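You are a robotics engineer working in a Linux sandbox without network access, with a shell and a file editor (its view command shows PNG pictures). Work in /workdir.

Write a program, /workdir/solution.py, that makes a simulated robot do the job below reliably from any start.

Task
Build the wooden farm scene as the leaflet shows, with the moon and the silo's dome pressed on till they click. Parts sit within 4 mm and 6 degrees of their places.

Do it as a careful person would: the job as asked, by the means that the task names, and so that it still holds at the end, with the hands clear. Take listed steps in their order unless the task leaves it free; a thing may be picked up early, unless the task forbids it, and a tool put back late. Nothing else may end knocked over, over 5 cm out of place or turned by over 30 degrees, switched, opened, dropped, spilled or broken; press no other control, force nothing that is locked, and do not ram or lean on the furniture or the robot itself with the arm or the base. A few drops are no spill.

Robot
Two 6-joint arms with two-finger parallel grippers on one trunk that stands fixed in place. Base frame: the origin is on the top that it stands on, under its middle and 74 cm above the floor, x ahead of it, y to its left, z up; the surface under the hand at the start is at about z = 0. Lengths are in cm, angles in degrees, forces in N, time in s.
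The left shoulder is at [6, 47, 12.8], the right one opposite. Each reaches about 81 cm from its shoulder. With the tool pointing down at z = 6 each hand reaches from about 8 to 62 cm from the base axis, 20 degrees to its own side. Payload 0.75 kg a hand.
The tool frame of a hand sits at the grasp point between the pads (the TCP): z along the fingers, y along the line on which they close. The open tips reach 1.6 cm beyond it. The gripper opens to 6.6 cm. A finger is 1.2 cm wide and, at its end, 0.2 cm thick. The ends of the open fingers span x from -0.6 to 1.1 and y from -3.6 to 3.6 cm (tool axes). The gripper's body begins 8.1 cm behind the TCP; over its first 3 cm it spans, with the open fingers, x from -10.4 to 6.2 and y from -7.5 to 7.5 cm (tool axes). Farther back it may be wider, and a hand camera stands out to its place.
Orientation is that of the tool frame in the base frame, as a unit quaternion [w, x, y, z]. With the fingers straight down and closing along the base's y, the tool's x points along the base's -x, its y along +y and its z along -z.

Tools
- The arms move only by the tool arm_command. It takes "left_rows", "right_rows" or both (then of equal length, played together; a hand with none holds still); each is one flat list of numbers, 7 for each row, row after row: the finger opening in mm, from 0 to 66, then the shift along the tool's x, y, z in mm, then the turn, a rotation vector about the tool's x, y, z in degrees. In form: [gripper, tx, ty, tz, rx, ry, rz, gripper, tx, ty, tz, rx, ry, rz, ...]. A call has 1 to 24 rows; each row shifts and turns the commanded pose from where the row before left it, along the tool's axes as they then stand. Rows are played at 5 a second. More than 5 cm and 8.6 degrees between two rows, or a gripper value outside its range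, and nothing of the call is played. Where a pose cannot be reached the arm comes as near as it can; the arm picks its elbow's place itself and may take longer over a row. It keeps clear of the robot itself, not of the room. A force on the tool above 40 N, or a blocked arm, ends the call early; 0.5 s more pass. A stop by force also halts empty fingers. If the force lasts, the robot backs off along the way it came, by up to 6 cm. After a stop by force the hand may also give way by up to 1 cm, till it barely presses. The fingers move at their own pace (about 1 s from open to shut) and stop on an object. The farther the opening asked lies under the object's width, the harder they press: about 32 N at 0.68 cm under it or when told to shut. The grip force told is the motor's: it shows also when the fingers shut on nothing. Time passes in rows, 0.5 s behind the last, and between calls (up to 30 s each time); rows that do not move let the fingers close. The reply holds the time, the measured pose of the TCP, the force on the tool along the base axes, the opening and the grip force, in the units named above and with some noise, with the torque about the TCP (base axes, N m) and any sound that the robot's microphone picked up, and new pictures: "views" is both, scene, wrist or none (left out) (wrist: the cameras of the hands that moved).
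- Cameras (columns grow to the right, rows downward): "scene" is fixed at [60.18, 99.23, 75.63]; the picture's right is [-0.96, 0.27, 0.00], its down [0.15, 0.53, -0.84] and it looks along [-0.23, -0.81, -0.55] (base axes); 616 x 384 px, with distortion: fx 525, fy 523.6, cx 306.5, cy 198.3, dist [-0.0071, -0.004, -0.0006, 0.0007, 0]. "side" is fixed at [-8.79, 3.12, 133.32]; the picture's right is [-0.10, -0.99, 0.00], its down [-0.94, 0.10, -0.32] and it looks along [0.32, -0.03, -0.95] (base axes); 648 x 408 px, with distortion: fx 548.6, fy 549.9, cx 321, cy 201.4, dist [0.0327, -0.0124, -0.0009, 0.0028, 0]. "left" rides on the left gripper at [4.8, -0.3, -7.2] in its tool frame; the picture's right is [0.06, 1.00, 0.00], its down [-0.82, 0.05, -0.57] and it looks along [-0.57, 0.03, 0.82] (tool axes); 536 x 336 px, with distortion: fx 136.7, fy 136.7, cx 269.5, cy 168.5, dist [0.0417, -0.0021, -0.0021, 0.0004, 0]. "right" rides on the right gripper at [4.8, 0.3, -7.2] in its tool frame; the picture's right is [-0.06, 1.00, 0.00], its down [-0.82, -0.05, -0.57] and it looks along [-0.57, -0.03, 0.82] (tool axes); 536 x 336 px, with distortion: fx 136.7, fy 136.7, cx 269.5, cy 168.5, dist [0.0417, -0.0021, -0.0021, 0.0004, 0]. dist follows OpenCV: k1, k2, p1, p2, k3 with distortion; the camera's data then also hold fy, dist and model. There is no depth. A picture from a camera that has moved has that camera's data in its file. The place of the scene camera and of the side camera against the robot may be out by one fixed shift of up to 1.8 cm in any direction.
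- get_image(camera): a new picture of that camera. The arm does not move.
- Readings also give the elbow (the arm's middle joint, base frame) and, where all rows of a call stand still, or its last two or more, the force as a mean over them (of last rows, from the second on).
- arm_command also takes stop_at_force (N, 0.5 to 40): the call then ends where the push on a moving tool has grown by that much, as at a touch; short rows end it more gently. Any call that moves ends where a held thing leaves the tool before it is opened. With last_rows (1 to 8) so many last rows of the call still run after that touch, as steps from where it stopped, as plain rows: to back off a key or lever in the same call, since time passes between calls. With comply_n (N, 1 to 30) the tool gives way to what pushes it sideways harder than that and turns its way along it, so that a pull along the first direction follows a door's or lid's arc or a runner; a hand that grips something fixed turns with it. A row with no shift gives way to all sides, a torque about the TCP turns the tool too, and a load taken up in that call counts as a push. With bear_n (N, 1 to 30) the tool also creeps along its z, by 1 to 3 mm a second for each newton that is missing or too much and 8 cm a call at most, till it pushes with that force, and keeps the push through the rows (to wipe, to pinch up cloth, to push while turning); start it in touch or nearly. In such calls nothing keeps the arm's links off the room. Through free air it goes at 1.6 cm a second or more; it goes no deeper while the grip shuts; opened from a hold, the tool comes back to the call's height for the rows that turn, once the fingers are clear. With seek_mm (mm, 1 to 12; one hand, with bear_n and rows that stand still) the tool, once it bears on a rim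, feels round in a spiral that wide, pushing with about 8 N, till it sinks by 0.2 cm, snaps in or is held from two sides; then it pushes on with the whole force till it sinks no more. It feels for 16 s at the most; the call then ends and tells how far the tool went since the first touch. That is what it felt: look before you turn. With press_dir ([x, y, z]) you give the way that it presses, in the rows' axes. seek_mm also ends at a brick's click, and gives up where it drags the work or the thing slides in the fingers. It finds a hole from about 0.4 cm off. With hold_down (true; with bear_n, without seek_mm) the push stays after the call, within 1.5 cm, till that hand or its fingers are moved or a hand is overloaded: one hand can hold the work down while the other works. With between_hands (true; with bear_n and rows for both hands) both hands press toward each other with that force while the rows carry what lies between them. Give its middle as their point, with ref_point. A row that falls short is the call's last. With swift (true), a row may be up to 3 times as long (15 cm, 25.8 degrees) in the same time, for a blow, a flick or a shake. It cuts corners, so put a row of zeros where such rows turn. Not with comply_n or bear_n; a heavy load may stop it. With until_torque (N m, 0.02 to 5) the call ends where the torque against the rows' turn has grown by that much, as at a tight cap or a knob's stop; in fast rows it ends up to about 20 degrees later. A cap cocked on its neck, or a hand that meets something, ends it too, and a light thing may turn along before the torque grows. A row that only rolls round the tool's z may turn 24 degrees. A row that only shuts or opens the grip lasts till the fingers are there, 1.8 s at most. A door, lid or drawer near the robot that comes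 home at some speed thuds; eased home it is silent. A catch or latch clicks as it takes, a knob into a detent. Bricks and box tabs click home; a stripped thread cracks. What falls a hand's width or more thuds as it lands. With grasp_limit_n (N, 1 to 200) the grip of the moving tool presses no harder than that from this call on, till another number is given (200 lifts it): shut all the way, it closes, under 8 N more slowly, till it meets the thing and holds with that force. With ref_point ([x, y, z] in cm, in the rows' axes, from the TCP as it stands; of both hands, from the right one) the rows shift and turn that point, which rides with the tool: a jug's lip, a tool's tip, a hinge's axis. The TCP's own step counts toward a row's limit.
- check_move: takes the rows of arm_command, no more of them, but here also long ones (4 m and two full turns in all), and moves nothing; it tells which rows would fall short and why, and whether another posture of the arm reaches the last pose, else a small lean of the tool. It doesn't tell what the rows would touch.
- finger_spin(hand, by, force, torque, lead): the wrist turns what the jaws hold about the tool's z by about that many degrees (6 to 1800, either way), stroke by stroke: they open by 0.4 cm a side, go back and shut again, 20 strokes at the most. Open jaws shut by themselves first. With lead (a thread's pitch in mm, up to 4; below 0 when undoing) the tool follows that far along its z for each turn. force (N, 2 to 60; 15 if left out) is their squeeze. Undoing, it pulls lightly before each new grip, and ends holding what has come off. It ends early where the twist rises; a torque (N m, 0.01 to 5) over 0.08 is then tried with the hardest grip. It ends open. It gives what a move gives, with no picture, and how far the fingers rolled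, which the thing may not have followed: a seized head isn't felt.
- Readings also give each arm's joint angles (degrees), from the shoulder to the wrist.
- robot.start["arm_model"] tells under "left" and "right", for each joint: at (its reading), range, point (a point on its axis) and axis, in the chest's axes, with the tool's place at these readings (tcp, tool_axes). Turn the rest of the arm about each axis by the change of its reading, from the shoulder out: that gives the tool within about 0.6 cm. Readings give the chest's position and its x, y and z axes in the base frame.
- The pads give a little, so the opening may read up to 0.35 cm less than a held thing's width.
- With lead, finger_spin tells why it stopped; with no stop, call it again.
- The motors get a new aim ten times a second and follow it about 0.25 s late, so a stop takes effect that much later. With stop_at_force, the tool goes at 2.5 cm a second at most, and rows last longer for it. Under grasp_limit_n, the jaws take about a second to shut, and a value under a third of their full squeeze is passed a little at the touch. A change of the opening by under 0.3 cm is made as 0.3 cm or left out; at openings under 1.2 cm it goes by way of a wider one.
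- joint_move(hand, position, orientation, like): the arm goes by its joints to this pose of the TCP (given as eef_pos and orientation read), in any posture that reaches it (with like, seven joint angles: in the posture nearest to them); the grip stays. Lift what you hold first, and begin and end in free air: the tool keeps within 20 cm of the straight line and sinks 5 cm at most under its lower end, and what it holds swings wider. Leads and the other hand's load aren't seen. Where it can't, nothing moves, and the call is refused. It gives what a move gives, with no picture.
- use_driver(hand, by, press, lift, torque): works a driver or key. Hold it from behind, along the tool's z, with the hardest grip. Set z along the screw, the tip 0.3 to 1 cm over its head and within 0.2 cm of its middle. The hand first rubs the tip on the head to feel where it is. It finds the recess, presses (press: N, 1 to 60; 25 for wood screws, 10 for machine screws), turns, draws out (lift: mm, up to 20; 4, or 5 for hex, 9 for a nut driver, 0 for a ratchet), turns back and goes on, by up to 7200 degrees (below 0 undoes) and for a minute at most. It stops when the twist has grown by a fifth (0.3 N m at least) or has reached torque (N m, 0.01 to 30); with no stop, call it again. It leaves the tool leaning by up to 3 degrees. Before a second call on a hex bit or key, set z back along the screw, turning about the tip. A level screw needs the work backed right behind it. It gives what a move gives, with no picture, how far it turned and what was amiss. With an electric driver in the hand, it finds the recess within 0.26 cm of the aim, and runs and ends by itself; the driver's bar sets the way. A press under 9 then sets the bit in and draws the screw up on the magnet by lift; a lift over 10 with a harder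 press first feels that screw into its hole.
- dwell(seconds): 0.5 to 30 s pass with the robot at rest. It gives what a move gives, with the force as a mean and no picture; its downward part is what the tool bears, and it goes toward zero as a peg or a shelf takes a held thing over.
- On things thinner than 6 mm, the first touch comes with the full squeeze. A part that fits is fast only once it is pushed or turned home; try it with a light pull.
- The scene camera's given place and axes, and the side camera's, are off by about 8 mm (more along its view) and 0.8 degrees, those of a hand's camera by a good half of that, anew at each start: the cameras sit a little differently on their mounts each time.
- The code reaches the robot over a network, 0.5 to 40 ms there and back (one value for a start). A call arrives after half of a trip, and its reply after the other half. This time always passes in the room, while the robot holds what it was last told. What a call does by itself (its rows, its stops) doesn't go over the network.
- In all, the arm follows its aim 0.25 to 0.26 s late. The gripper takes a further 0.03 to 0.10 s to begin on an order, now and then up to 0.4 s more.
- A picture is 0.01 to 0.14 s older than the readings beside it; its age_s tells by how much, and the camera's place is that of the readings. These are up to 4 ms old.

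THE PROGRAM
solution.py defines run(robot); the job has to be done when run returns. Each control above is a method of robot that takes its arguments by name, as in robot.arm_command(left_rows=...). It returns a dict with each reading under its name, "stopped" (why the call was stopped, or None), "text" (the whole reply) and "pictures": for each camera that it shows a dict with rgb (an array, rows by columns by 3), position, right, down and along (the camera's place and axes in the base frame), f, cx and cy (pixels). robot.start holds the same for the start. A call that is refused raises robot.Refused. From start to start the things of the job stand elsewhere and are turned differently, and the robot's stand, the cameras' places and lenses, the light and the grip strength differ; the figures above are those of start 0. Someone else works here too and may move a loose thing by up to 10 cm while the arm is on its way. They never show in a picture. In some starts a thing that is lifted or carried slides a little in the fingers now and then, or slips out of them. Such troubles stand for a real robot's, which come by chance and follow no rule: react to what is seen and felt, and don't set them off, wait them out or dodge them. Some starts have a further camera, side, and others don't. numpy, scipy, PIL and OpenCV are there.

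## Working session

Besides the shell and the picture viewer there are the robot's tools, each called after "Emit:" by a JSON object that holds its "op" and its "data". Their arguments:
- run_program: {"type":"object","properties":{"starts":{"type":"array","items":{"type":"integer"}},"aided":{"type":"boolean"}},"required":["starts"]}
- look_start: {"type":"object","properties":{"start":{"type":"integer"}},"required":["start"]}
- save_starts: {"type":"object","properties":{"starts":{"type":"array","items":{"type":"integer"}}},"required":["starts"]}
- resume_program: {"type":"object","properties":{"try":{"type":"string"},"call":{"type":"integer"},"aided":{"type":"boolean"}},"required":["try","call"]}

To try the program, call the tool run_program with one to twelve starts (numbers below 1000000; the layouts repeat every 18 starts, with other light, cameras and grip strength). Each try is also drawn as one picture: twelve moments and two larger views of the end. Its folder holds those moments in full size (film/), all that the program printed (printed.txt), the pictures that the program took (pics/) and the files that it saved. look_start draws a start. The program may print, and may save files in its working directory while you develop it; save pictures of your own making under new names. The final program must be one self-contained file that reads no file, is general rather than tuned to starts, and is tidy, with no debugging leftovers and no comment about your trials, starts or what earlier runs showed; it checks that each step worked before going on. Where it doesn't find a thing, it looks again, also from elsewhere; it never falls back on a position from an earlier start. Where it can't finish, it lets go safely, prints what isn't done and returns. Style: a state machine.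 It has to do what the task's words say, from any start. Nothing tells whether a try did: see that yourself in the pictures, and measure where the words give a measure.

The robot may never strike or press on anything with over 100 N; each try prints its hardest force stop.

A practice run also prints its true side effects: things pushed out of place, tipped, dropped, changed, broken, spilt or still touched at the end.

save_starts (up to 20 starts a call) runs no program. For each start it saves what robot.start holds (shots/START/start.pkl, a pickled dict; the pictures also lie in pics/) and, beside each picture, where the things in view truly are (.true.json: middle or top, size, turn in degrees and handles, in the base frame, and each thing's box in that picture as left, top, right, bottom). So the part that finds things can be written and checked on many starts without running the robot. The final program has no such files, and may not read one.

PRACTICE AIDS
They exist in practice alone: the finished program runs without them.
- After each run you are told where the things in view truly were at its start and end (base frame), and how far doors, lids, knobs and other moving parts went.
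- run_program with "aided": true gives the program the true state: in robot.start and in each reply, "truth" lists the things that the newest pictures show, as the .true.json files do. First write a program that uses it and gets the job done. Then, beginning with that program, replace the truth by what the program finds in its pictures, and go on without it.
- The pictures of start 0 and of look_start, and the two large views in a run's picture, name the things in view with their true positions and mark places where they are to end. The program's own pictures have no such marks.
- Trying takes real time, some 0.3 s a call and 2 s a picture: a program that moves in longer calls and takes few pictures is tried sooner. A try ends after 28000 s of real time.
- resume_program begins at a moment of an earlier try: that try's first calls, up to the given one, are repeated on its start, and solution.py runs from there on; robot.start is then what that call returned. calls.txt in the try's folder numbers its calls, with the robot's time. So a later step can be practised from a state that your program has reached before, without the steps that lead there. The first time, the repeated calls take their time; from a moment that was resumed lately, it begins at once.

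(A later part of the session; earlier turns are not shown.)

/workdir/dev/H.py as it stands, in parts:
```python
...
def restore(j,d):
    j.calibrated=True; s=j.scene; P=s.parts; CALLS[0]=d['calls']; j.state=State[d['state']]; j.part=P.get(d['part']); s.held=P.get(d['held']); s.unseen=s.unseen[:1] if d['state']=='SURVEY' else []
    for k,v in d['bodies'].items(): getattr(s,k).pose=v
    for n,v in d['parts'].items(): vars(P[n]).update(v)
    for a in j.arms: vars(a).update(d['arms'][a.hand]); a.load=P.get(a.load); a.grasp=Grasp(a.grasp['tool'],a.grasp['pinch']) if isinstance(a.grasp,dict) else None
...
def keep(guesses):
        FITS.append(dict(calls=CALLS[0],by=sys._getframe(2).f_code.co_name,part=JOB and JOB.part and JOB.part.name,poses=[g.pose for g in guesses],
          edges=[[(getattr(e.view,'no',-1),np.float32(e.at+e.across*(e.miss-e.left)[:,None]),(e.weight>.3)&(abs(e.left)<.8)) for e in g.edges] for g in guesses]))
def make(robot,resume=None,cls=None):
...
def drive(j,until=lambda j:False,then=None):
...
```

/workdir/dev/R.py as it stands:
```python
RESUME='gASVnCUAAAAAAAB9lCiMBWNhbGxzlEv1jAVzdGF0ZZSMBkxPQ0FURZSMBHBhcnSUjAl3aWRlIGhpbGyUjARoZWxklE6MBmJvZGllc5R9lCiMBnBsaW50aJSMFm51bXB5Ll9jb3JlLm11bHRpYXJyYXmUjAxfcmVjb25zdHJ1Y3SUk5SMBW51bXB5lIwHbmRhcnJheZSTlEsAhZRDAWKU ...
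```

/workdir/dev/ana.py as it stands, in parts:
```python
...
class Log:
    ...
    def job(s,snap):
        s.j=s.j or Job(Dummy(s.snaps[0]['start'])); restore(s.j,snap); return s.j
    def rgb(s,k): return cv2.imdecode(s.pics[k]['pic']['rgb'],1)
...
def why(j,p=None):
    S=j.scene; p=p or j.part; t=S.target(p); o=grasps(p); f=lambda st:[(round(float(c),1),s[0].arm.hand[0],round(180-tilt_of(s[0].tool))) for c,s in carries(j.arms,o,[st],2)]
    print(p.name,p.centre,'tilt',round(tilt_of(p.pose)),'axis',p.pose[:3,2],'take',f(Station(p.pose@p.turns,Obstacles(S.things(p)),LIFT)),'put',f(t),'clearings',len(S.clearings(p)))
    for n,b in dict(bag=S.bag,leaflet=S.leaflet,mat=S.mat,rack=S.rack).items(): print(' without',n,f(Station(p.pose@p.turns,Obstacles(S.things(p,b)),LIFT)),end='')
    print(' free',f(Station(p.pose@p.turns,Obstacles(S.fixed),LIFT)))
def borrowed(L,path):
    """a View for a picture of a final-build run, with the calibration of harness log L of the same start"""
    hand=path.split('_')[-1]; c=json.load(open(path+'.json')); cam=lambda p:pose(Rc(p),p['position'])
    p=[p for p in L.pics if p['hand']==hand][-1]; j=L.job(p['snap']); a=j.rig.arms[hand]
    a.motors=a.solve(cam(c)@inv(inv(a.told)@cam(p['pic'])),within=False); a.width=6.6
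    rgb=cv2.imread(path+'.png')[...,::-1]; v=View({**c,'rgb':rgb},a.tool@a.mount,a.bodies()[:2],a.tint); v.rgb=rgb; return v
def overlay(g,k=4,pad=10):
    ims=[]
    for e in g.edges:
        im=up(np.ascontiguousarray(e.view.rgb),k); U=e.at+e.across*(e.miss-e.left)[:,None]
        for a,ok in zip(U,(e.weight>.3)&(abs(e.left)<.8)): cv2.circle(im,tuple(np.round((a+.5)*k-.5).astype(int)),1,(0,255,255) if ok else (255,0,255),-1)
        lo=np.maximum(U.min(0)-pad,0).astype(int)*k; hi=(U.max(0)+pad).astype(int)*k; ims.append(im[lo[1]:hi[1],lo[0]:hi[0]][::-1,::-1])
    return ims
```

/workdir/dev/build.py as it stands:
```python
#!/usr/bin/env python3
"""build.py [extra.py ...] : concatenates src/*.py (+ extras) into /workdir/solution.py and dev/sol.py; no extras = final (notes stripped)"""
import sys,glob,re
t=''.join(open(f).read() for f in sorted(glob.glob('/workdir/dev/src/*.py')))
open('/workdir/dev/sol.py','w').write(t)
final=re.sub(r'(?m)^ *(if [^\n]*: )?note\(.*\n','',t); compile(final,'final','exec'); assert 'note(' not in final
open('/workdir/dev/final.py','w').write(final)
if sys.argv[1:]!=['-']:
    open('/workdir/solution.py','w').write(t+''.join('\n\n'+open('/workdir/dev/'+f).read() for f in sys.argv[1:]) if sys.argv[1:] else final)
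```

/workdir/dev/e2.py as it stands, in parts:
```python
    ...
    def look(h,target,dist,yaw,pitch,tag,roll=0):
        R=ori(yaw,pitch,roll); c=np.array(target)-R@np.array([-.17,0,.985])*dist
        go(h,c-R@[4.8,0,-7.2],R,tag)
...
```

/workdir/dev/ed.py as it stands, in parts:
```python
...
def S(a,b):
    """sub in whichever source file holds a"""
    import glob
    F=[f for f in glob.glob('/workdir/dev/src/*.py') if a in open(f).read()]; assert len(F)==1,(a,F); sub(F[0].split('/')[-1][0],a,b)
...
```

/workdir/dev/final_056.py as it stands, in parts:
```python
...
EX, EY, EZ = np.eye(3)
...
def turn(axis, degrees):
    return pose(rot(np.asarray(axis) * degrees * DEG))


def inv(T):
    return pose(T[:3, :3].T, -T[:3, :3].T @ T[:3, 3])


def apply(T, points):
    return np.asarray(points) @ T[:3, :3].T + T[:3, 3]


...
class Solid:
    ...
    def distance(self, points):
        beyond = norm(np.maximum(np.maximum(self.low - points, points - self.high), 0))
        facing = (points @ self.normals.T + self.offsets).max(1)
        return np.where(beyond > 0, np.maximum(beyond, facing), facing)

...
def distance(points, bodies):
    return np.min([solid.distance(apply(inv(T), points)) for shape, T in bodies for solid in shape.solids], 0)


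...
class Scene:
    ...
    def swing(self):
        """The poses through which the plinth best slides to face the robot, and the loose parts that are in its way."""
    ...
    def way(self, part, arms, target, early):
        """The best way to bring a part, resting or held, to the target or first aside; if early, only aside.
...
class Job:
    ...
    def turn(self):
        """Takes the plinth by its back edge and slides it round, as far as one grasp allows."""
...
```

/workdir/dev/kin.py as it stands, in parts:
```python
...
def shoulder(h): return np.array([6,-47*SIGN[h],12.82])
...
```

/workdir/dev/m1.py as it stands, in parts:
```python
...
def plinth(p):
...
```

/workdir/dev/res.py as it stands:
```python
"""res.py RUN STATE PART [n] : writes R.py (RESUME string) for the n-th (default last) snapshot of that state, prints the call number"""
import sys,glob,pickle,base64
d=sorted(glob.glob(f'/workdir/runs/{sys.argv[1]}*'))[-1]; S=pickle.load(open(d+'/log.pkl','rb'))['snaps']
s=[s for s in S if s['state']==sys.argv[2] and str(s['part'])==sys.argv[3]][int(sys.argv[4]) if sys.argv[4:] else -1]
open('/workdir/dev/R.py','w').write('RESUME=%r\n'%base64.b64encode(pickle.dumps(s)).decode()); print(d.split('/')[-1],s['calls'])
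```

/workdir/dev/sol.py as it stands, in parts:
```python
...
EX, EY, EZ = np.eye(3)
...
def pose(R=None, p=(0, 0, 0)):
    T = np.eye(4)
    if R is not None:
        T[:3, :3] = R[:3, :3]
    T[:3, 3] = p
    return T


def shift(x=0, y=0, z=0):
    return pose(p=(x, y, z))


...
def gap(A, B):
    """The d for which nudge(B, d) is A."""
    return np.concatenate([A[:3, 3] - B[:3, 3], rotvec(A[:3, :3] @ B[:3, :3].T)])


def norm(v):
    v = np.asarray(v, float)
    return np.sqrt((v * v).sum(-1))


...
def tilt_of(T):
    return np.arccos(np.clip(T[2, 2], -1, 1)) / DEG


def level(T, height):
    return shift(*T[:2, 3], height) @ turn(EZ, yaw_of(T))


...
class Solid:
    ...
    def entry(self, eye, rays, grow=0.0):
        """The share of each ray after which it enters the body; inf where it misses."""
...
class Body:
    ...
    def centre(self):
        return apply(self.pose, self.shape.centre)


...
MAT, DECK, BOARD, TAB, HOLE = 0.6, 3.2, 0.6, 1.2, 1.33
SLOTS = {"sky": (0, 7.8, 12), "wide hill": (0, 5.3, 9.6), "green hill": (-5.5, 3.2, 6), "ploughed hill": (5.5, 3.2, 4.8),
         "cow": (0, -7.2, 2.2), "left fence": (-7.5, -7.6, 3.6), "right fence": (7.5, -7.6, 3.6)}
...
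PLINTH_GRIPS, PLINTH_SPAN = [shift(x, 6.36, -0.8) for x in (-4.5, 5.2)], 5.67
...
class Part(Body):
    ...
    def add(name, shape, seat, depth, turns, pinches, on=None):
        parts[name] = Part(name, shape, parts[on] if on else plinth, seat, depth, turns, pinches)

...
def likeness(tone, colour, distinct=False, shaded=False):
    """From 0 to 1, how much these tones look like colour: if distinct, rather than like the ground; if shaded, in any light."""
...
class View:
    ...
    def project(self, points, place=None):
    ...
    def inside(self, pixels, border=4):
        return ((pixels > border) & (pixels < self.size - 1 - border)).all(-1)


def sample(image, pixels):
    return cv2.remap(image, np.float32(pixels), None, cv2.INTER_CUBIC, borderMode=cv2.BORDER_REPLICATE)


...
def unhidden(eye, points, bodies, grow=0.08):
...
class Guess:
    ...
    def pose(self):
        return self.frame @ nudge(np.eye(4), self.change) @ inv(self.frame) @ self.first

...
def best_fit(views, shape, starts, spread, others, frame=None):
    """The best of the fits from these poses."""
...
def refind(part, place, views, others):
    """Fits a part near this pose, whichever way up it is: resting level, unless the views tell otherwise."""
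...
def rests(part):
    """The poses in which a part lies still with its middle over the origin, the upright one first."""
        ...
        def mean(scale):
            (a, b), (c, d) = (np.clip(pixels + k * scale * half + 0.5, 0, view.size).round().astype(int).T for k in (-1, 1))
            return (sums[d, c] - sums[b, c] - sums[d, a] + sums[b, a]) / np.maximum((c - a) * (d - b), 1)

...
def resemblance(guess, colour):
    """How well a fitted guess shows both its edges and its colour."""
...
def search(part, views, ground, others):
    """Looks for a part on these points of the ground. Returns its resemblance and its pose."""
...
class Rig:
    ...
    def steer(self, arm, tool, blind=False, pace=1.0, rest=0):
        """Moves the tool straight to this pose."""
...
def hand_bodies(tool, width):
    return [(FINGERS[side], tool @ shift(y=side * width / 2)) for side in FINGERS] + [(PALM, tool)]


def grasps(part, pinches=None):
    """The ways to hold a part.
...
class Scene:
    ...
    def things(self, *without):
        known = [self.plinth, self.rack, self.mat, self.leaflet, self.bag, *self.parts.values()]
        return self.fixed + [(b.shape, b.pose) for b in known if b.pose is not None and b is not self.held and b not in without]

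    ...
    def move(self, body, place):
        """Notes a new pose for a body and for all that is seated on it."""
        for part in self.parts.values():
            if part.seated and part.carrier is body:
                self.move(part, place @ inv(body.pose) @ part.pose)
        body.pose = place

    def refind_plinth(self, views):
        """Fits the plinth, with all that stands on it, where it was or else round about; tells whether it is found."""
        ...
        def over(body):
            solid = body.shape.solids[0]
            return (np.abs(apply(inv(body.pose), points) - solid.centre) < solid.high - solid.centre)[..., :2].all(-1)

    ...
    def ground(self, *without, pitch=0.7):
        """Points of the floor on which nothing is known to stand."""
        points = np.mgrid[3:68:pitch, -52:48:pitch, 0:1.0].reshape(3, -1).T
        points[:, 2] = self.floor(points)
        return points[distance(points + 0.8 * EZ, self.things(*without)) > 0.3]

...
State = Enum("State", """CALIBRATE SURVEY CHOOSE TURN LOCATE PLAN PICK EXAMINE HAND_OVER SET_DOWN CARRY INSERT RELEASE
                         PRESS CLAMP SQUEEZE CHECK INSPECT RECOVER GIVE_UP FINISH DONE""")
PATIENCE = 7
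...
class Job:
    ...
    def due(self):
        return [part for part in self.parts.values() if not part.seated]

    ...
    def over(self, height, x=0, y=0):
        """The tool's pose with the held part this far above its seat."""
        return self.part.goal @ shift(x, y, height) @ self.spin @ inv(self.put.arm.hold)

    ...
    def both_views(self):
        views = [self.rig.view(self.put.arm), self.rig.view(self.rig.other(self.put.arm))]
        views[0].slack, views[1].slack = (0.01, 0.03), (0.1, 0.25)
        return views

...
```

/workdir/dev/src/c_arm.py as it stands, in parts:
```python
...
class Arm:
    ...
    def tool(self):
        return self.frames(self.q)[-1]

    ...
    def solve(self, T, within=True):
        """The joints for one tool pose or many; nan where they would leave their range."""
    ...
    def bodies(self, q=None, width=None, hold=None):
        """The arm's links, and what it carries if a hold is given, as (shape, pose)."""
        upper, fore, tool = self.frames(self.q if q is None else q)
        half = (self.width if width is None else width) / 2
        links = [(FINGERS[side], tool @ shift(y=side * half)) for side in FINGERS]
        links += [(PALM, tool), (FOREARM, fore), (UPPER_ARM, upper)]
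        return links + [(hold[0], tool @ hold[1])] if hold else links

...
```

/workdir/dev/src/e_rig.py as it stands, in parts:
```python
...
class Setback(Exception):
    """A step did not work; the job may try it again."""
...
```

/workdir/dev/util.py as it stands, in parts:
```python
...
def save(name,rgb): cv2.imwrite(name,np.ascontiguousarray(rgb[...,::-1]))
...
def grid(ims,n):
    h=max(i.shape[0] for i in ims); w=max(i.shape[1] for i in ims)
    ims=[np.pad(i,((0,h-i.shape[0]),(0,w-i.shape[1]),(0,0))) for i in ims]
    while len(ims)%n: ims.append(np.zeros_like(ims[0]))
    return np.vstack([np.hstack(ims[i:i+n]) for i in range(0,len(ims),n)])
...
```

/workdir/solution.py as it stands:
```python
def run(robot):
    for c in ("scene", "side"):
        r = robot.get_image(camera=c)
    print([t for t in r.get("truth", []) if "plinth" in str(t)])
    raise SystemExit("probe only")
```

Emit:
{"op": "resume_program", "data": {"try": "059_start141", "call": 217, "aided": true}}

```text
start 141: the program crashed; ended at 434 s after 2 calls; force stops 0; side effects: farm base is still touched; picture: runs/061_start141/film.png
truly, at the start (base frame, cm): farm plinth middle [38.2, 1.9, 2.5], turned 100.0 degrees; night sky panel middle [51.6, 30.0, 8.4], turned -90.0 degrees; wide hill middle [44.5, 30.0, 5.3], turned -90.0 degrees; dark green hill middle [38.0, 36.5, 3.7], turned -90.0 degrees; ploughed hill middle [38.0, 23.5, 3.4], turned -90.0 degrees; picket fence middle [31.5, 36.0, 2.6], turned -90.0 degrees; picket fence middle [31.5, 25.0, 2.6], turned -90.0 degrees; wooden cow middle [25.0, 30.4, 3.0], turned -90.0 degrees; tall fir middle [53.8, -4.1, 5.0], turned 135.0 degrees; short fir middle [37.5, -23.1, 4.0], turned -179.0 degrees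; short fir middle [54.3, -21.4, 4.0], turned 60.0 degrees; autumn tree middle [54.5, -36.2, 3.3], turned -114.0 degrees; wooden barn middle [41.5, -17.0, 2.8], turned -90.0 degrees; barn roof middle [32.5, -35.3, 2.1], turned 68.0 degrees; wooden house middle [44.5, -27.2, 3.0], turned 42.0 degrees; house roof middle [13.2, -19.4, 1.5], turned -90.0 degrees
truly, at the end (base frame, cm): farm plinth middle [30.6, 2.3, 2.4], turned -152.0 degrees; night sky panel middle [53.8, 30.2, 8.4], turned -85.0 degrees; wide hill middle [46.1, 29.6, 5.3], turned -85.0 degrees; dark green hill middle [39.1, 35.5, 3.7], turned -85.0 degrees; ploughed hill middle [40.2, 22.6, 3.4], turned -85.0 degrees; picket fence middle [32.7, 34.5, 2.6], turned -85.0 degrees; picket fence middle [33.6, 23.5, 2.6], turned -85.0 degrees; wooden cow middle [26.7, 28.3, 3.0], turned -85.0 degrees; tall fir middle [53.4, -4.1, 1.6], turned 89.0 degrees; short fir middle [40.4, -23.4, 1.8], turned -62.0 degrees; short fir middle [56.2, -20.2, 1.8], turned 101.0 degrees; autumn tree middle [59.6, -35.7, 1.7], turned -92.0 degrees; wooden barn middle [47.0, -17.5, 2.8], turned -85.0 degrees; barn roof middle [39.5, -36.5, 2.1], turned 73.0 degrees; wooden house middle [50.8, -27.4, 3.0], turned 47.0 degrees; house roof middle [13.2, -19.4, 1.5], turned -90.0 degrees
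[{'name': 'farm plinth', 'centre': [30.6, 2.3, 2.4], 'size': [24.0, 18.4, 3.7], 'yaw': -152.0, 'tilt': 0, 'foot_top_z': [0.5, 4.4]}]
probe only
```

```bash
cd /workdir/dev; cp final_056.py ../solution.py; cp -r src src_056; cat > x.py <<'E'
from ed import *
S('''        """The poses through which the plinth best slides to face the robot, and the loose parts that are in its way."""
''','''        """The poses through which the plinth best slides to face the robot, and the loose parts that are in its way.

        A corner that hangs over the mat would catch on its edge.
        """
        def overhang(yaw, centres):
            mat, corners = self.mat.shape.solids[0], apply(turn(EZ, yaw), self.plinth.shape.solids[0].corners)
            beyond = np.abs(apply(inv(self.mat.pose), corners[:, None] + centres) - mat.centre) - (mat.high - mat.centre)
            return beyond[..., :2].max((0, 2), initial=0)

''')
S('''            cost = (cost + steps).min(1)
''','''            cost = (cost + steps).min(1) + 30 * overhang(yaw, spots) ** 2
''')
E
python3 x.py; python3 build.py -; cat > y.py <<'E'
from ana import *
for r in ('059_start141','051_start123','051_start117','051_start122','051_start125','050_start115','050_start104','050_start107'):
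    L=Log(r); s=[s for s in L.snaps if s['state']=='CHOOSE'][0]; j=L.job(s); S=j.scene
    path,b=S.swing(); m=S.mat.shape.solids[0]
    oh=max((np.abs(apply(inv(S.mat.pose)@T,S.plinth.shape.solids[0].corners)-m.centre)-(m.high-m.centre))[:,:2].max() for T in path)
    near=sorted((round(min(distance(apply(p.pose,np.vstack([x.skin for x in p.shape.solids])),[(S.plinth.shape,T)]).min() for T in path),1),n) for n,p in [('rack',S.rack),*S.parts.items()])[:3]
    print(r,round(S.askew),[p.name for p in b],'oh',round(oh,1),[(float(a),n) for a,n in near],[tuple(T[:2,3].round().astype(int).tolist()) for T in path[::5]],'old aside',{s['part'] for s in L.snaps if s['state']=='SET_DOWN'})
E
python3 y.py
```

```text
059_start141 170 [] oh 0.1 [(1.6, 'barn'), (2.1, 'tall fir'), (2.7, 'ploughed hill')] [(38, 1), (38, 1), (36, 0), (36, 1), (36, 1), (36, 1), (36, 0), (34, 1), (33, 1)] old aside {'tall fir'}
051_start123 170 [] oh -0.2 [(1.6, 'barn'), (2.1, 'tall fir'), (2.5, 'silo')] [(37, 0), (37, 0), (36, 0), (36, 1), (36, 1), (36, 1), (36, 0), (34, 1), (33, 1)] old aside set()
051_start117 85 [] oh -0.0 [(1.1, 'barn roof'), (1.8, 'barn'), (2.4, 'ploughed hill')] [(40, -4), (39, -3), (39, -3), (37, -4), (33, -2), (33, -2)] old aside set()
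051_start122 -85 ['barn', 'barn roof'] oh -0.2 [(0.4, 'barn'), (0.9, 'barn roof'), (2.4, 'ploughed hill')] [(38, 3), (37, 4), (37, 4), (38, 0), (38, 2), (36, 2)] old aside {'barn'}
051_start125 -104 ['barn'] oh -1.0 [(0.9, 'barn'), (1.3, 'barn roof'), (2.2, 'ploughed hill')] [(38, 2), (38, 2), (38, 2), (38, 2), (41, 3), (38, 3), (34, 2)] old aside set()
050_start115 -91 ['barn'] oh 0.2 [(-0.1, 'barn'), (2.3, 'tall fir'), (2.5, 'ploughed hill')] [(29, 2), (29, 2), (31, 0), (31, -2), (30, -4), (30, -4)] old aside {'moon'}
050_start104 -85 ['barn', 'barn roof'] oh -0.2 [(0.3, 'barn'), (0.9, 'barn roof'), (2.4, 'ploughed hill')] [(38, 3), (37, 4), (37, 4), (38, 0), (38, 2), (36, 2)] old aside {'barn'}
050_start107 -104 ['barn'] oh -0.9 [(0.8, 'barn'), (1.2, 'barn roof'), (2.2, 'ploughed hill')] [(38, 2), (38, 2), (38, 2), (38, 2), (41, 3), (39, 3), (34, 2)] old aside set()
```

```bash
cd /workdir/dev; cat > x.py <<'E'
from ed import *
S('''"""Takes the plinth by its back edge and slides it round, as far as one grasp allows."""''','''"""Takes the plinth by its back edge and slides it round, as far as one grasp allows; once it has stuck, with that edge raised."""''')
S('''        for place in path[(count - 1) % 2:count:2]:
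            if abs(arm.width - PLINTH_SPAN) > 0.4 or arm.tool[2, 3] > tool[2, 3] + 0.4:
                break
            rig.steer(arm, place @ grasp, blind=True)
            plinth.pose = level(arm.tool @ inv(grasp), DECK)
''','''        rise, stuck = 0.6 * (self.setbacks[None] % 2), False
        for place in path[(count - 1) % 2:count:2]:
            if stuck or abs(arm.width - PLINTH_SPAN) > 0.4 or arm.tool[2, 3] > tool[2, 3] + rise + 0.4:
                break
            rig.steer(arm, shift(z=rise) @ place @ grasp, blind=True)
            plinth.pose, stuck = level(arm.tool @ inv(grasp), DECK), norm(arm.lag) > 2.3
''')
S('''        if norm(gap(plinth.pose, path[0]) * [1, 1, 0, 0, 0, 20]) < 2:''','''        if stuck or norm(gap(plinth.pose, path[0]) * [1, 1, 0, 0, 0, 20]) < 2:''')
E
python3 x.py; python3 build.py -; grep -n "def lag" -A4 src/c_arm.py; sed -n 345,356p ../runs/059_start141/notes.txt; sed -n 208,221p ../runs/059_start141/notes.txt | cut -c1-170; cat > y.py <<'E'
from ana import *
L=Log('059_start141'); s=[s for s in L.snaps if s['state']=='PLAN' and s['part']=='silo'][0]; j=L.job(s); why(j)
print({n:p.centre.round(1).tolist() for n,p in j.parts.items() if not p.seated})
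ks=[k for k,p in enumerate(L.pics) if p['calls']<=s['calls']][-2:]
save('o.png',grid([L.rgb(k) for k in ks],2))
E
python3 y.py
```

```text
59:    def lag(self):
60-        """How far the tool is kept from where it is meant to be."""
61-        return self.frames(self.meant)[-1][:3, 3] - self.tool[:3, 3]
62-
63-    @property
CHECK 0.85 [-0.03  0.04 -0.02] 0.05 0.51
== CHOOSE house call 924 cpu 133
== LOCATE silo call 924 cpu 133
located 0.14 [-0.26 -0.55  0.06 -0.04  9.75 -9.11]
around 0.72
SETBACK LOCATE silo the silo is not where it was 
== RECOVER silo call 934 cpu 135
plinth 0.75 0.75 [ 0.06  0.02  0.06 -0.01 -0.07 -0.15]
== LOCATE silo call 936 cpu 135
located 0.86 [-0.03  0.05 -0.06  0.48  0.2   0.36]
== PLAN silo call 942 cpu 137
SETBACK PLAN silo no hand can bring the silo to its place 
== HAND_OVER ploughed hill call 607 cpu 110
stick 0.85 172.75 0.86 172.75
in hand 0.85 172.75 [ 0.02 -0.02 -0.04  0.66  0.37 -0.03]
again 0.82 49.51 63.75 [ 0.07 -0.04 -0.01 -0.18 -0.39  0.14]
grip 0.48 [-0.   -0.02  0.02 -0.24 -0.44  0.05]
== CARRY ploughed hill call 638 cpu 111
== INSERT ploughed hill call 642 cpu 111
stick 0.62 203.50 0.63 198.25
in hand 0.62 203.50 [-0.08  0.03  0.03  0.07  0.24 -0.5 ]
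measure 0.59 [-0.03  0.03  0.07  1.9   0.85  0.34] 0.85 [ 0.06  0.06 -0.03  0.22  0.26 -0.04]
pq 0.85 1120.50 0.85 1120.50
hop [ 0.02 -0.02  0.55] [-0.19  0.17  0.72]
SETBACK INSERT ploughed hill the ploughed hill meets something above its place 
== RECOVER ploughed hill call 651 cpu 112
silo [ 39.33 -18.63   1.79] tilt 90 axis [ 1.   -0.05 -0.01] take [] put [(0.7, 'l', 9), (0.7, 'l', 9)] clearings 360
 without bag [] without leaflet [] without mat [] without rack [] free [(1.6, 'r', 27), (1.7, 'r', 31)]
{'silo': [39.3, -18.6, 1.8], 'barn': [41.3, -17.7, 2.7], 'house roof': [13.0, -19.7, 1.3], 'dome': [18.7, -22.5, 1.0], 'barn roof': [32.1, -35.9, 2.0], 'tall fir': [53.7, -4.9, 5.0], 'left fir': [37.3, -23.8, 3.9], 'right fir': [54.1, -22.3, 3.8], 'autumn tree': [54.2, -37.0, 3.0], 'cow': [25.2, 29.9, 2.8], 'left fence': [31.8, 35.5, 2.5], 'right fence': [31.7, 24.5, 2.5]}
```

View /workdir/dev/o.png

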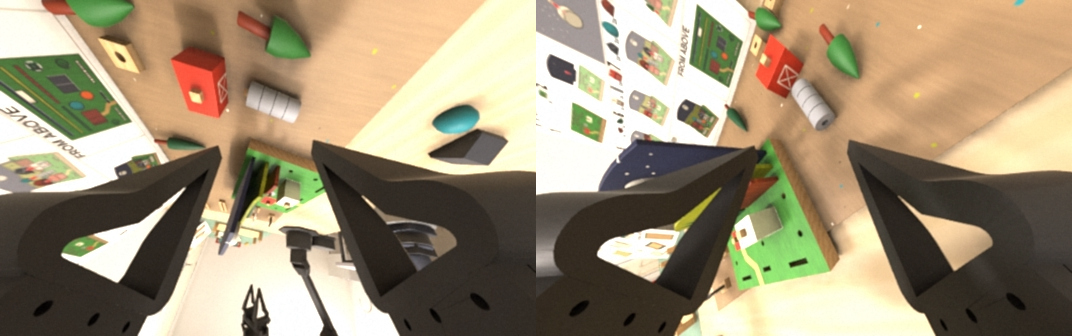

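```bash
cd /workdir/dev; cat > x.py <<'E'
from ed import *
S('''        """Chooses hands and grasps. A block that keeps giving trouble in the hand is set down, to be looked at afresh."""
''','''        """Chooses hands and grasps. Where there are none, the nearest loose block is set aside first.

        A block that keeps giving trouble in the hand is set down, to be looked at afresh.
        """
''')
S('''        if not self.way or self.setbacks[part] > PATIENCE:
''','''        beside = [p for p in self.due[1:] if p.name not in SLOTS and norm(p.centre - part.centre) < 9]
        if beside and not self.way and not self.scene.held and part is self.due[0] and 0 < self.setbacks[part] < PATIENCE:
            self.setbacks[part] += 1
            self.part = min(beside, key=lambda p: norm(p.centre - part.centre))
            return State.LOCATE
        if not self.way or self.setbacks[part] > PATIENCE:
''')
E
python3 x.py; python3 build.py -; cat > y.py <<'E'
from ana import *
L=Log('059_start149'); P=lambda r,n:glob.glob(f'/workdir/runs/{r}/pics/{n}_*.png')[0][:-4]
V={n:borrowed(L,P('056_start149',n)) for n in (1306,1309,1314,1317,1322)}
j=L.job([s for s in L.snaps if s['state']=='LOCATE' and s['part']=='autumn tree'][0]); S=j.scene; p=j.part; O=S.things(p)
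g=refind(p,p.pose,[V[1306],V[1309]],O); print('first',resemblance(g,p.colour),p.centre)
gr=S.ground(p,S.rack); m,T=search(p,[V[1306],V[1309]],gr[norm((gr-p.centre)[:,:2])<15],O); print(m,T[:3,2],T[:3,3])
vs=[V[1314],V[1317]]; g=refind(p,T,vs,O); print(resemblance(g,p.colour),g.pose[:3,2],g.pose[:3,3])
c=shift(*apply(g.pose,p.bulk.centre)); ims=overlay(g)
for y in range(0,360,30):
    h=best_fit(vs,p.shape,[c@turn(EZ,y)@inv(c)@g.pose],(1,1,.3,5,5,10),O); print(y,round(h.quality,2),h.expected,round(resemblance(h,p.colour),2),h.pose[:3,2])
print([ (round(tilt_of(r))) for r in rests(p)])
L=Log('059_start141'); vs=[borrowed(L,P('056_start141',n)) for n in (1906,1909,1914,1917)]
j=L.job(L.snaps[-1]); S=j.scene
for n in('silo','dome'): j.parts[n].pose=j.parts[n].goal
S.move(S.plinth,shift(.4,-1.4)@S.plinth.pose); S.refind_plinth(vs)
for p in j.parts.values():
    g=best_fit(vs,p.shape,[p.pose@turn(EZ,y) for y in(0,-3,3)],p.play,S.things(p),p.pose); print(p.name,round(g.quality,2),g.expected,end='; ')
save('o.png',grid(ims,2))
E
python3 y.py; sed -n 486,512p ../runs/059_start149/notes.txt | cut -c1-120
```

```text
first 0.01880978290455939 [ 48.39 -33.89   3.15]
0.6400945072009421 [-0.96  0.06  0.27] [ 52.06 -23.08   0.7 ]
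0.7131787716014731 [-0.95  0.12  0.29] [ 52.02 -23.34   0.69]
0 0.76 86.0 0.73 [-0.94  0.16  0.29]
30 0.59 106.0 0.57 [-0.87 -0.41  0.27]
60 0.58 112.0 0.56 [-0.46 -0.83  0.33]
90 0.59 113.0 0.57 [-0.38 -0.89  0.25]
120 0.55 116.0 0.53 [ 0.39 -0.89  0.23]
150 0.52 122.5 0.51 [ 0.81 -0.52  0.29]
180 0.5 127.75 0.48 [ 0.95 -0.11  0.29]
210 0.48 134.75 0.46 [0.85 0.41 0.33]
240 0.61 140.0 0.59 [0.34 0.89 0.3 ]
270 0.67 140.25 0.65 [0.11 0.96 0.26]
300 0.55 120.0 0.54 [-0.58  0.76  0.29]
330 0.71 96.0 0.68 [-0.75  0.6   0.29]
[0, 75, 125, 153, 180]
plinth 0.72 0.72 [-0.   -0.03  0.03  0.    0.05  1.13]
sky 0.69 388.75; moon 0.86 125.5; wide hill 0.93 453.75; ploughed hill 0.87 182.75; green hill 0.64 185.25; house 0.85 55.0; silo 0.61 101.5; barn 0.8 161.5; house roof 0.77 278.75; dome 0.83 139.0; barn roof 0.4 360.25; tall fir 0.7 130.5; left fir 0.85 89.75; right fir 0.73 104.25; autumn tree 0.58 134.0; cow 0.69 254.0; left fence 0.79 210.75; right fence 0.74 165.0; == CHOOSE right fir call 1279 cpu 119
== LOCATE autumn tree call 1279 cpu 119
located 0.30 [ 0.01  0.01 -0.    0.29 14.52  0.67]
around 0.40
SETBACK LOCATE autumn tree the autumn tree is not where it was 
== RECOVER autumn tree call 1289 cpu 122
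plinth 0.75 0.75 [-0.06 -0.02  0.11  0.06 -0.06  0.13]
== LOCATE autumn tree call 1291 cpu 123
== SURVEY autumn tree call 1291 cpu 123
found autumn tree 0.72 3 [ 47.35 -28.52   5.5 ] 157
== CHOOSE autumn tree call 1300 cpu 124
== LOCATE autumn tree call 1300 cpu 124
located 0.77 [ 0.05  0.06 -0.01 -1.07  0.24 -2.49]
== PLAN autumn tree call 1306 cpu 124
plan right right True 7.94 (0, 0, 4)
== PICK autumn tree call 1306 cpu 127
again 0.85 69.30 73.50 [ 0.01 -0.01 -0.01 -0.04 -0.04  0.33]
grip 2.62 [ 0.14 -0.1   0.01  0.28 -0.12  0.15]
== SET_DOWN autumn tree call 1323 cpu 127
down [ 0.09 -0.   -0.05]
down [ 0.08  0.02 -0.07]
down [ 0.1  -0.03 -0.14]
down [ 0.09 -0.04 -0.32]
down [ 0.06 -0.09 -0.42]
== CHOOSE autumn tree call 1341 cpu 127
== LOCATE autumn tree call 1341 cpu 127
located 0.73 [ 0.02 -0.09  0.06  0.08 -1.6  -1.6 ]
```

```bash
cd /workdir/dev; cat > x.py <<'E'
from ed import *
S('''        """This pose, and the others in which the part would look much the same. A dome that has rolled lies on its shoulder."""
''','''        """This pose, and the others in which the part would look much the same.

        A dome that has rolled lies on its shoulder; a round crown does not tell which way its trunk lies.
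        """
''')
S('''        if self.name == "dome":
            spot = shift(*poses[0][:3, 3])
            poses += [spot] + [spot @ turn(EZ, yaw) @ turn(EX, 125) for yaw in range(0, 360, 20)]
''','''        spot = shift(*poses[0][:3, 3])
        if self.name == "dome":
            poses += [spot] + [spot @ turn(EZ, yaw) @ turn(EX, 125) for yaw in range(0, 360, 20)]
        if self.swivels and tilt_of(place) > 30:
            poses += [spot @ turn(EZ, yaw) @ turn(EX, 75) for yaw in range(0, 360, 20)]
''')
S('''            part.seated = part.clicked or guess.expected < 15 or (guess.quality > 0.25 and part.twist < 5.7)
            if not part.seated:
                self.part = part
''','''            least = 0.25 if part in self.rechecked else 0.53
            part.seated = part.clicked or guess.expected < 15 or (guess.quality > least and part.twist < 5.7)
            if not part.seated:
                self.part = part
                self.rechecked.add(part)
''')
S('''"""Looks over the finished scene; a part that is no longer at its place becomes due again."""''','''"""Looks over the finished scene; a part that is not plainly at its place becomes due again, and so gets a close look."""''')
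S('''        self.sightings, self.setbacks, self.trouble = [], Counter(), None''','''        self.sightings, self.rechecked, self.setbacks, self.trouble = [], set(), Counter(), None''')
S('''def front_evidence(part, views, others):''','''def trunk_evidence(part, views, others):
    """From 0 to 1, how much the views show bark where the pose of a tree has its trunk."""
    spots, found = np.linspace(0.3, 2.2, 8)[:, None] * EZ, [1]
    points = apply(part.pose, spots)
    for view in views:
        eye, pixels = view.pose[:3, 3], view.project(points)
        local = apply(inv(part.pose), eye)
        seen = view.inside(pixels) & unhidden(eye, points, view.screens + others) & (part.bulk.entry(local, spots - local) > 1)
        found += list(likeness(sample(view.tone, pixels[None])[0, seen], "bark", shaded=True))
    return np.mean(found)


def front_evidence(part, views, others):''')
E
python3 x.py; python3 build.py -; cat > y.py <<'E'
from ana import *
out=[]
for d in sorted(glob.glob('/workdir/runs/05[019]*')+glob.glob('/workdir/runs/04[01]*')):
    L=Log(d.split('/')[-1]); r=[]
    for f in L.fits:
        if f['part']=='autumn tree' and f['by']=='measure' and len(f['poses'])==2:
            nos=[e[0] for e in f['edges'][0]]; vs=[L.view(k) for k in nos]; j=L.job(L.pics[max(nos)]['snap']); p=j.parts['autumn tree']; p.pose=f['poses'][0]
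            r.append('%s%.2f'%(j.state.name[0]+str(len(vs))+':',trunk_evidence(p,vs,j.scene.things(p))))
    print(d[-12:],*r)
L=Log('059_start149'); P=lambda r,n:glob.glob(f'/workdir/runs/{r}/pics/{n}_*.png')[0][:-4]
V={n:borrowed(L,P('056_start149',n)) for n in (1306,1309,1314,1317,1322)}
j=L.job([s for s in L.snaps if s['state']=='LOCATE' and s['part']=='autumn tree'][0]); S=j.scene; p=j.part; O=S.things(p)
gr=S.ground(p,S.rack); m,T=search(p,[V[1306],V[1309]],gr[norm((gr-p.centre)[:,:2])<15],O)
vs=[V[1314],V[1317]]; g=refind(p,T,vs,O); p.pose=g.pose; print(resemblance(g,p.colour),g.pose[:3,2],trunk_evidence(p,vs,O))
E
time python3 y.py
```

```text
/040_start81 I3:1.00 I2:0.98 C2:0.94
/040_start82 I3:0.99 I2:0.98 C2:0.99
/040_start83 I3:1.00 I2:0.99 C2:0.99
/040_start84 I3:1.00 I2:1.00 I3:1.00 I2:0.99 C2:1.00
/040_start85 I3:1.00 I2:1.00 C2:0.99
/040_start86 I3:1.00 I2:1.00 C2:1.00
/040_start87 I3:0.99 I3:1.00 I2:0.99 I3:0.99 I3:0.99 I3:1.00 I2:1.00 C2:0.94
/040_start88 I3:1.00 I2:0.98 C2:1.00
/040_start89 I3:1.00 I2:1.00 C2:1.00
/040_start90 I3:1.00 I2:0.93 C2:1.00
/040_start91 I3:1.00 I3:1.00 I2:0.99 C2:0.99
/040_start92 I3:1.00 I2:1.00 C2:1.00
041_start100
041_start101 I3:1.00 I3:1.00 I3:1.00 I3:0.96 I2:1.00 C2:1.00
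041_start102 I3:1.00 I2:0.99 I3:1.00 I3:1.00 I2:0.98 I3:0.99 I3:1.00 I2:0.99 I3:1.00 I2:0.97 C2:0.99
041_start103 I3:1.00 I2:0.97 C2:0.99
/041_start89 I3:0.99 I2:0.97 C2:0.96
/041_start93 I3:1.00 I2:1.00 C2:0.98
/041_start94 I3:1.00 I2:0.98 C2:1.00
/041_start95 I3:1.00 I2:0.92 C2:0.95
/041_start96 I3:1.00 I2:1.00 C2:1.00
/041_start97 I3:1.00 I2:0.98 C2:0.99
/041_start98 I3:1.00 I2:0.99 C2:1.00
/041_start99 I3:1.00 I2:0.98 C2:0.95
050_start104 I3:1.00 I2:0.99 C2:1.00
050_start105 I3:1.00 I2:0.99 C2:1.00
050_start106 I3:1.00 I2:1.00 C2:1.00
050_start107 I3:1.00 I2:0.99 C2:0.91
050_start108 I3:1.00 I2:0.92 C2:0.89
050_start109 I3:1.00 I2:0.98 C2:0.89
050_start110 I3:1.00 I2:0.99 C2:1.00
050_start111 I3:1.00 I3:1.00 I3:1.00 I3:1.00 I2:1.00 C2:1.00
050_start112 I3:1.00 I3:1.00 I2:0.97 C2:1.00
050_start113 I3:1.00 I2:1.00 C2:1.00
050_start114 I3:1.00 I2:1.00 C2:1.00
050_start115 I3:1.00 I2:0.98 C2:1.00
051_start116 I3:1.00 I2:1.00 C2:0.98
051_start117 I3:1.00 I2:1.00 C2:0.99
051_start118 I3:0.99 I2:0.96 C2:0.99
051_start119 I3:1.00 I2:0.96 C2:0.93
051_start120 I3:1.00 I2:0.99 C2:0.99
051_start121 I3:1.00 I2:1.00 C2:1.00
051_start122 I3:0.99 I2:0.78 C2:0.89
051_start123 I3:1.00 I2:0.99 C2:0.96
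051_start124 I3:1.00 I3:1.00 I3:1.00 I2:0.98 C2:1.00 L2:1.00
051_start125 I3:0.97 I2:0.87 C2:0.83
051_start126 I3:0.98 I2:0.88 C2:0.95
051_start127 I3:1.00 I2:1.00 C2:1.00
059_start141 I3:1.00 I3:1.00 I2:1.00 C2:0.95
059_start149 I3:1.00 I2:0.99 C2:0.99
0.6533791272204441 [0.12 0.96 0.25] 0.7600450457975524
real	0m18.065s
user	0m21.461s
sys	0m0.763s
```

```bash
cd /workdir/dev; cat > y.py <<'E'
from ana import *
import ana
base=ana.likeness
R={k:([],[]) for k in('shaded','plain')}
def both(p,vs,O):
    o={}
    for k in R:
        ana.likeness=(lambda t,c,shaded=False:base(t,c,shaded=k=='shaded')); o[k]=trunk_evidence(p,vs,O)
    ana.likeness=base; return o
for d in sorted(glob.glob('/workdir/runs/05[019]*')+glob.glob('/workdir/runs/04[01]*')):
    L=Log(d.split('/')[-1])
    for f in L.fits:
        if f['part']=='autumn tree' and f['by']=='measure' and len(f['poses'])==2 and len(f['edges'][0])==3:
            nos=[e[0] for e in f['edges'][0]]; vs=[L.view(k) for k in nos]; j=L.job(L.pics[max(nos)]['snap']); p=j.parts['autumn tree']; T=p.pose=f['poses'][0]; O=j.scene.things(p)
            for k,v in both(p,vs,O).items(): R[k][0].append(v)
            for ax in(EX,EY,-EX,-EY):
                p.pose=T@shift(z=4)@turn(ax,35)@shift(z=-4)
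                for k,v in both(p,vs,O).items(): R[k][1].append(v)
for k in R: print(k,np.percentile(R[k][0],[0,5,25,50]),np.percentile(R[k][1],[25,50,75,90,97,100]))
L=Log('059_start149'); P=lambda r,n:glob.glob(f'/workdir/runs/{r}/pics/{n}_*.png')[0][:-4]
for ns in((1348,1349,1344),(1373,1374,1369),(1399,1400,1395)):
    vs=[borrowed(L,P('056_start149',n)) for n in ns]; a=L.j.rig.arms['right']; tool=vs[0].pose@inv(a.mount); hb=hand_bodies(tool,2.65)
    vs[0].screens=hb[:2]
    for v in vs[1:]: v.screens=v.screens+hb
    j=L.job([s for s in L.snaps if s['state']=='INSERT' and s['part']=='autumn tree'][0]); p=j.part
    c=apply(tool@j.rig.arms['right'].hold,(0,0,4)); p.pose=shift(*c-4*EZ); print(c,both(p,vs,j.scene.things(p)))
E
python3 y.py
```

```text
shaded [0.96 0.99 1.   1.  ] [0.33 0.44 0.67 0.98 1.   1.  ]
plain [0.92 0.95 0.99 0.99] [0.28 0.39 0.65 0.95 1.   1.  ]
[30.97  0.51  8.59] {'shaded': np.float64(0.25066223562774625), 'plain': np.float64(0.23284334058860653)}
[31.34  0.75  9.31] {'shaded': np.float64(0.36990494001659996), 'plain': np.float64(0.34802596776962696)}
[31.36  0.44  8.53] {'shaded': np.float64(0.35656296510437335), 'plain': np.float64(0.3335069078442806)}
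```

```bash
cd /workdir/dev; cat > x.py <<'E'
from ed import *
S('"bark", shaded=True))','"bark"))')
S('''        arm, views = self.put.arm, self.both_views()
        if thoroughly:''','''        part, arm, views = self.part, self.put.arm, self.both_views()
        if thoroughly:''')
S('''        arm.hold = inv(arm.tool) @ self.part.pose
        home = arm.bodies(arm.solve(self.over(0), within=False))
''','''        arm.hold = inv(arm.tool) @ part.pose
        if part.swivels and trunk_evidence(part, views, self.scene.things()) < 0.65:
            raise Setback(f"the trunk of the {part.name} is not seen")
        home = arm.bodies(arm.solve(self.over(0), within=False))
''')
S('raise Setback(f"the {self.part.name} has shifted in the fingers")','raise Setback(f"the {part.name} has shifted in the fingers")')
S("afresh = bool(self.scene.held) and self.setbacks[part] > 2 and part.name not in SLOTS","afresh = bool(self.scene.held) and (part.swivels or self.setbacks[part] > 2) and part.name not in SLOTS")
E
python3 x.py; python3 build.py -; sed -n 18,57p src/c_arm.py; sed -n 8,40p src/e_rig.py; tail -12 ../runs/056_start141/calls.txt | tr '\n' ';'
```

```text
PALM = (Shape().box(3.4, 14.9, -9.7, -7.45, "black").box(6, 8, -13, -7.45, "black")
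        .box(4.4, 4.6, -12.5, -8.2, "black", (-8.2, 0)).box(4, 4, -13.5, -10.5, "black", (-5, 0))
        .box(3.2, 1.8, -9.3, -7.2, "black", (4.6, 0)).box(6.6, 7, -22.5, -13, "black").done(1))
FOREARM = Shape().box(6.5, 8, -3, FORE + 2, "black").done(2)
UPPER_ARM = Shape().box(9, 10, 9, UPPER + 3, "black", (-2, 0)).done(2)


class Arm:
    """One arm. Its joints q are the true ones: what the motors read, plus offsets found with its camera.

    aim is what the motors are told, drag is the part of it that friction takes up,
    and meant is where that aim would put the joints if the hand touched nothing.
    """

    def __init__(self, hand, reading):
        self.hand = hand
        side = 1 if hand == "right" else -1
        self.shoulder = np.array([6, -47 * side, reading["chest position"][2]])
        self.signs = np.array([side, 1, 1, side, 1, side])
        self.offsets, self.mount = np.zeros(6), None
        self.load = self.grasp = self.hold = None
        self.read(reading)
        self.aim, self.meant, self.drag, self.opening = self.q, self.q, np.zeros(6), WIDEST

    def read(self, reading):
        self.told = quat_pose(reading[self.hand + "_orientation"], reading[self.hand + "_eef_pos"])
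        self.motors = self.solve(self.told, within=False)
        self.width = reading[self.hand + "_gripper_width"]
        self.force = np.array(reading[self.hand + "_ft_force"])
        if self.load:
            self.load.pose = self.tool @ self.hold

    @property
    def q(self):
        return self.motors + self.offsets

    @property
    def tool(self):
        return self.frames(self.q)[-1]


def camera_pose(picture):
    u, _, v = np.linalg.svd(np.array([picture["right"], picture["down"], picture["along"]]).T)
    return pose(u @ v, picture["position"])


def heading(azimuth, slant):
    """A direction that leans by slant from straight down toward azimuth."""
    return turn(EZ, azimuth)[:3, :3] @ turn(EY, -slant)[:3, :3] @ -EZ


SIGHT = turn(EY, -10)
GAZES = np.array([turn(EZ, azimuth) @ turn(EY, 180 - slant) @ turn(EZ, roll) for slant in (0, 15, 30, 42, 54, 66, 78, 90)
                  for azimuth in range(0, 360, 15 if slant > 20 else 45 if slant else 360) for roll in range(0, 360, 20)])


class Rig:
    """The two arms, their cameras and the ways to move them. surroundings() lists what stands about."""

    def __init__(self, robot, surroundings):
        self.robot, self.surroundings = robot, surroundings
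        self.arms = {hand: Arm(hand, robot.start) for hand in HANDS}
        self.heard = False
        for hand, arm in self.arms.items():
            arm.mount = arm.given_mount = inv(arm.told) @ camera_pose(robot.start["pictures"][hand])
            arm.tint = np.zeros(3)
            robot.joint_move(hand=hand, position=robot.start[hand + "_eef_pos"], orientation=robot.start[hand + "_orientation"])

    def other(self, arm):
        return self.arms[OTHER[arm.hand]]

    def obstacles(self, arm):
        other = self.other(arm)
1837 2384.0 s arm_command;1838 2384.1 s get_image;1839 2388.4 s arm_command;1840 2389.9 s arm_command;1841 2393.1 s arm_command;1842 2394.6 s arm_command;1843 2394.7 s get_image;1844 2397.2 s arm_command;1845 2398.7 s arm_command;1846 2398.8 s get_image;1847 2409.4 s arm_command;1848 2410.9 s arm_command;
```

```bash
cd /workdir/dev; python3 res.py 059_start141 INSPECT None; cat > r10.py <<'E'
def run(robot):
    j=make(robot); keep={a:{k:vars(a)[k] for k in('told','motors','width','force','opening','drag')} for a in j.arms}
    restore(j,pickle.loads(base64.b64decode(RESUME)))
    for a in j.arms: vars(a).update(keep[a]); a.aim=a.meant=a.q
    for n in('silo','dome'): j.parts[n].pose=j.parts[n].goal
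    j.parts['silo'].clicked=False
    j.scene.move(j.plinth,shift(.4,-1.4)@j.plinth.pose)
    drive(j)
E
grep -n "\.aim" src/*.py | cut -c1-170; python3 build.py H.py R.py r10.py
```

```text
059_start141 1933
src/c_arm.py:40:        self.aim, self.meant, self.drag, self.opening = self.q, self.q, np.zeros(6), WIDEST
src/c_arm.py:70:        self.aim, self.drag = aim, np.clip(self.drag + aim - self.aim, -self.friction, self.friction)
src/e_rig.py:58:        for start, end in zip([arm.aim] + aims, aims):
src/e_rig.py:69:        passed += [passed[-1] if passed else arm.aim] * rest
src/e_rig.py:80:        sag, drag, aims = arm.aim - arm.drag - start, arm.drag, []
src/e_rig.py:100:        self.play(arm, [arm.aim - arm.meant + arm.q], rest=0)
```

```bash
cd /workdir/dev; sed -n 63,80p src/c_arm.py; sed -n 42,76p src/e_rig.py; sed -i 's/a.aim=a.meant=a.q/a.aim=a.motors; a.meant=a.q/' r10.py; python3 build.py H.py R.py r10.py
```

```text
    @property
    def friction(self):
        """The degrees by which each motor's aim has to lead before the joint moves."""
        reach = norm((apply(self.tool, -HAND * EZ) - self.shoulder)[:2])
        return np.array([0.08, 0.015 * reach, 0.38, 0.13, 0.18, 0.13])

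    def take_aim(self, aim):
        self.aim, self.drag = aim, np.clip(self.drag + aim - self.aim, -self.friction, self.friction)

    def frames(self, q):
        """The poses of the upper arm, the forearm and the tool."""
        a = q * self.signs
        waist = shift(*self.shoulder) @ turn(EZ, a[0])
        upper = waist @ turn(EY, a[1] + BEND)
        fore = upper @ shift(z=UPPER) @ turn(EY, a[2] - BEND)
        return upper, fore, fore @ shift(z=FORE) @ turn(EZ, a[3]) @ turn(EY, a[4]) @ turn(EZ, a[5]) @ shift(z=HAND)

    def solve(self, T, within=True):

    def command(self, arm, rows):
        """Plays rows; tells whether all of them were played as given."""
        reply = self.robot.arm_command(**{arm.hand + "_rows": [float(v) for row in rows for v in row]})
        self.heard |= "snap" in reply["text"]
        for each in self.arms.values():
            each.read(reply)
        whole = not (reply["stopped"] or "out of reach" in reply["text"])
        if not whole:
            arm.take_aim(arm.motors)
            arm.meant = arm.q
        return whole

    def play(self, arm, aims, pace=3.5, rest=1):
        """Leads the motors through these aims, with at most pace cm to a row."""
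        rows, passed = [], []
        for start, end in zip([arm.aim] + aims, aims):
            count, excess = 0, 1.1
            while excess > 1:
                count = int(count * excess) + 1
                joints = np.linspace(start, end, count + 1)
                poses = [arm.frames(q)[-1] for q in joints]
                steps = np.array([gap(inv(a) @ b, np.eye(4)) for a, b in zip(poses, poses[1:])])
                excess = max(norm(steps[:, :3]).max(), norm(steps[:, 3:]).max() / (2.3 * DEG), np.abs(end - start).max() / count / 3) / pace
            rows += [[10 * arm.opening, *(10 * step[:3]), *(step[3:] / DEG)] for step in steps]
            passed += list(joints[1:])
        rows += [[10 * arm.opening, 0, 0, 0, 0, 0, 0]] * rest
        passed += [passed[-1] if passed else arm.aim] * rest
        for k in range(0, len(rows), 24):
            for aim in passed[k:k + 24]:
                arm.take_aim(aim)
            if not self.command(arm, rows[k:k + 24]):
                return False
        return True
```

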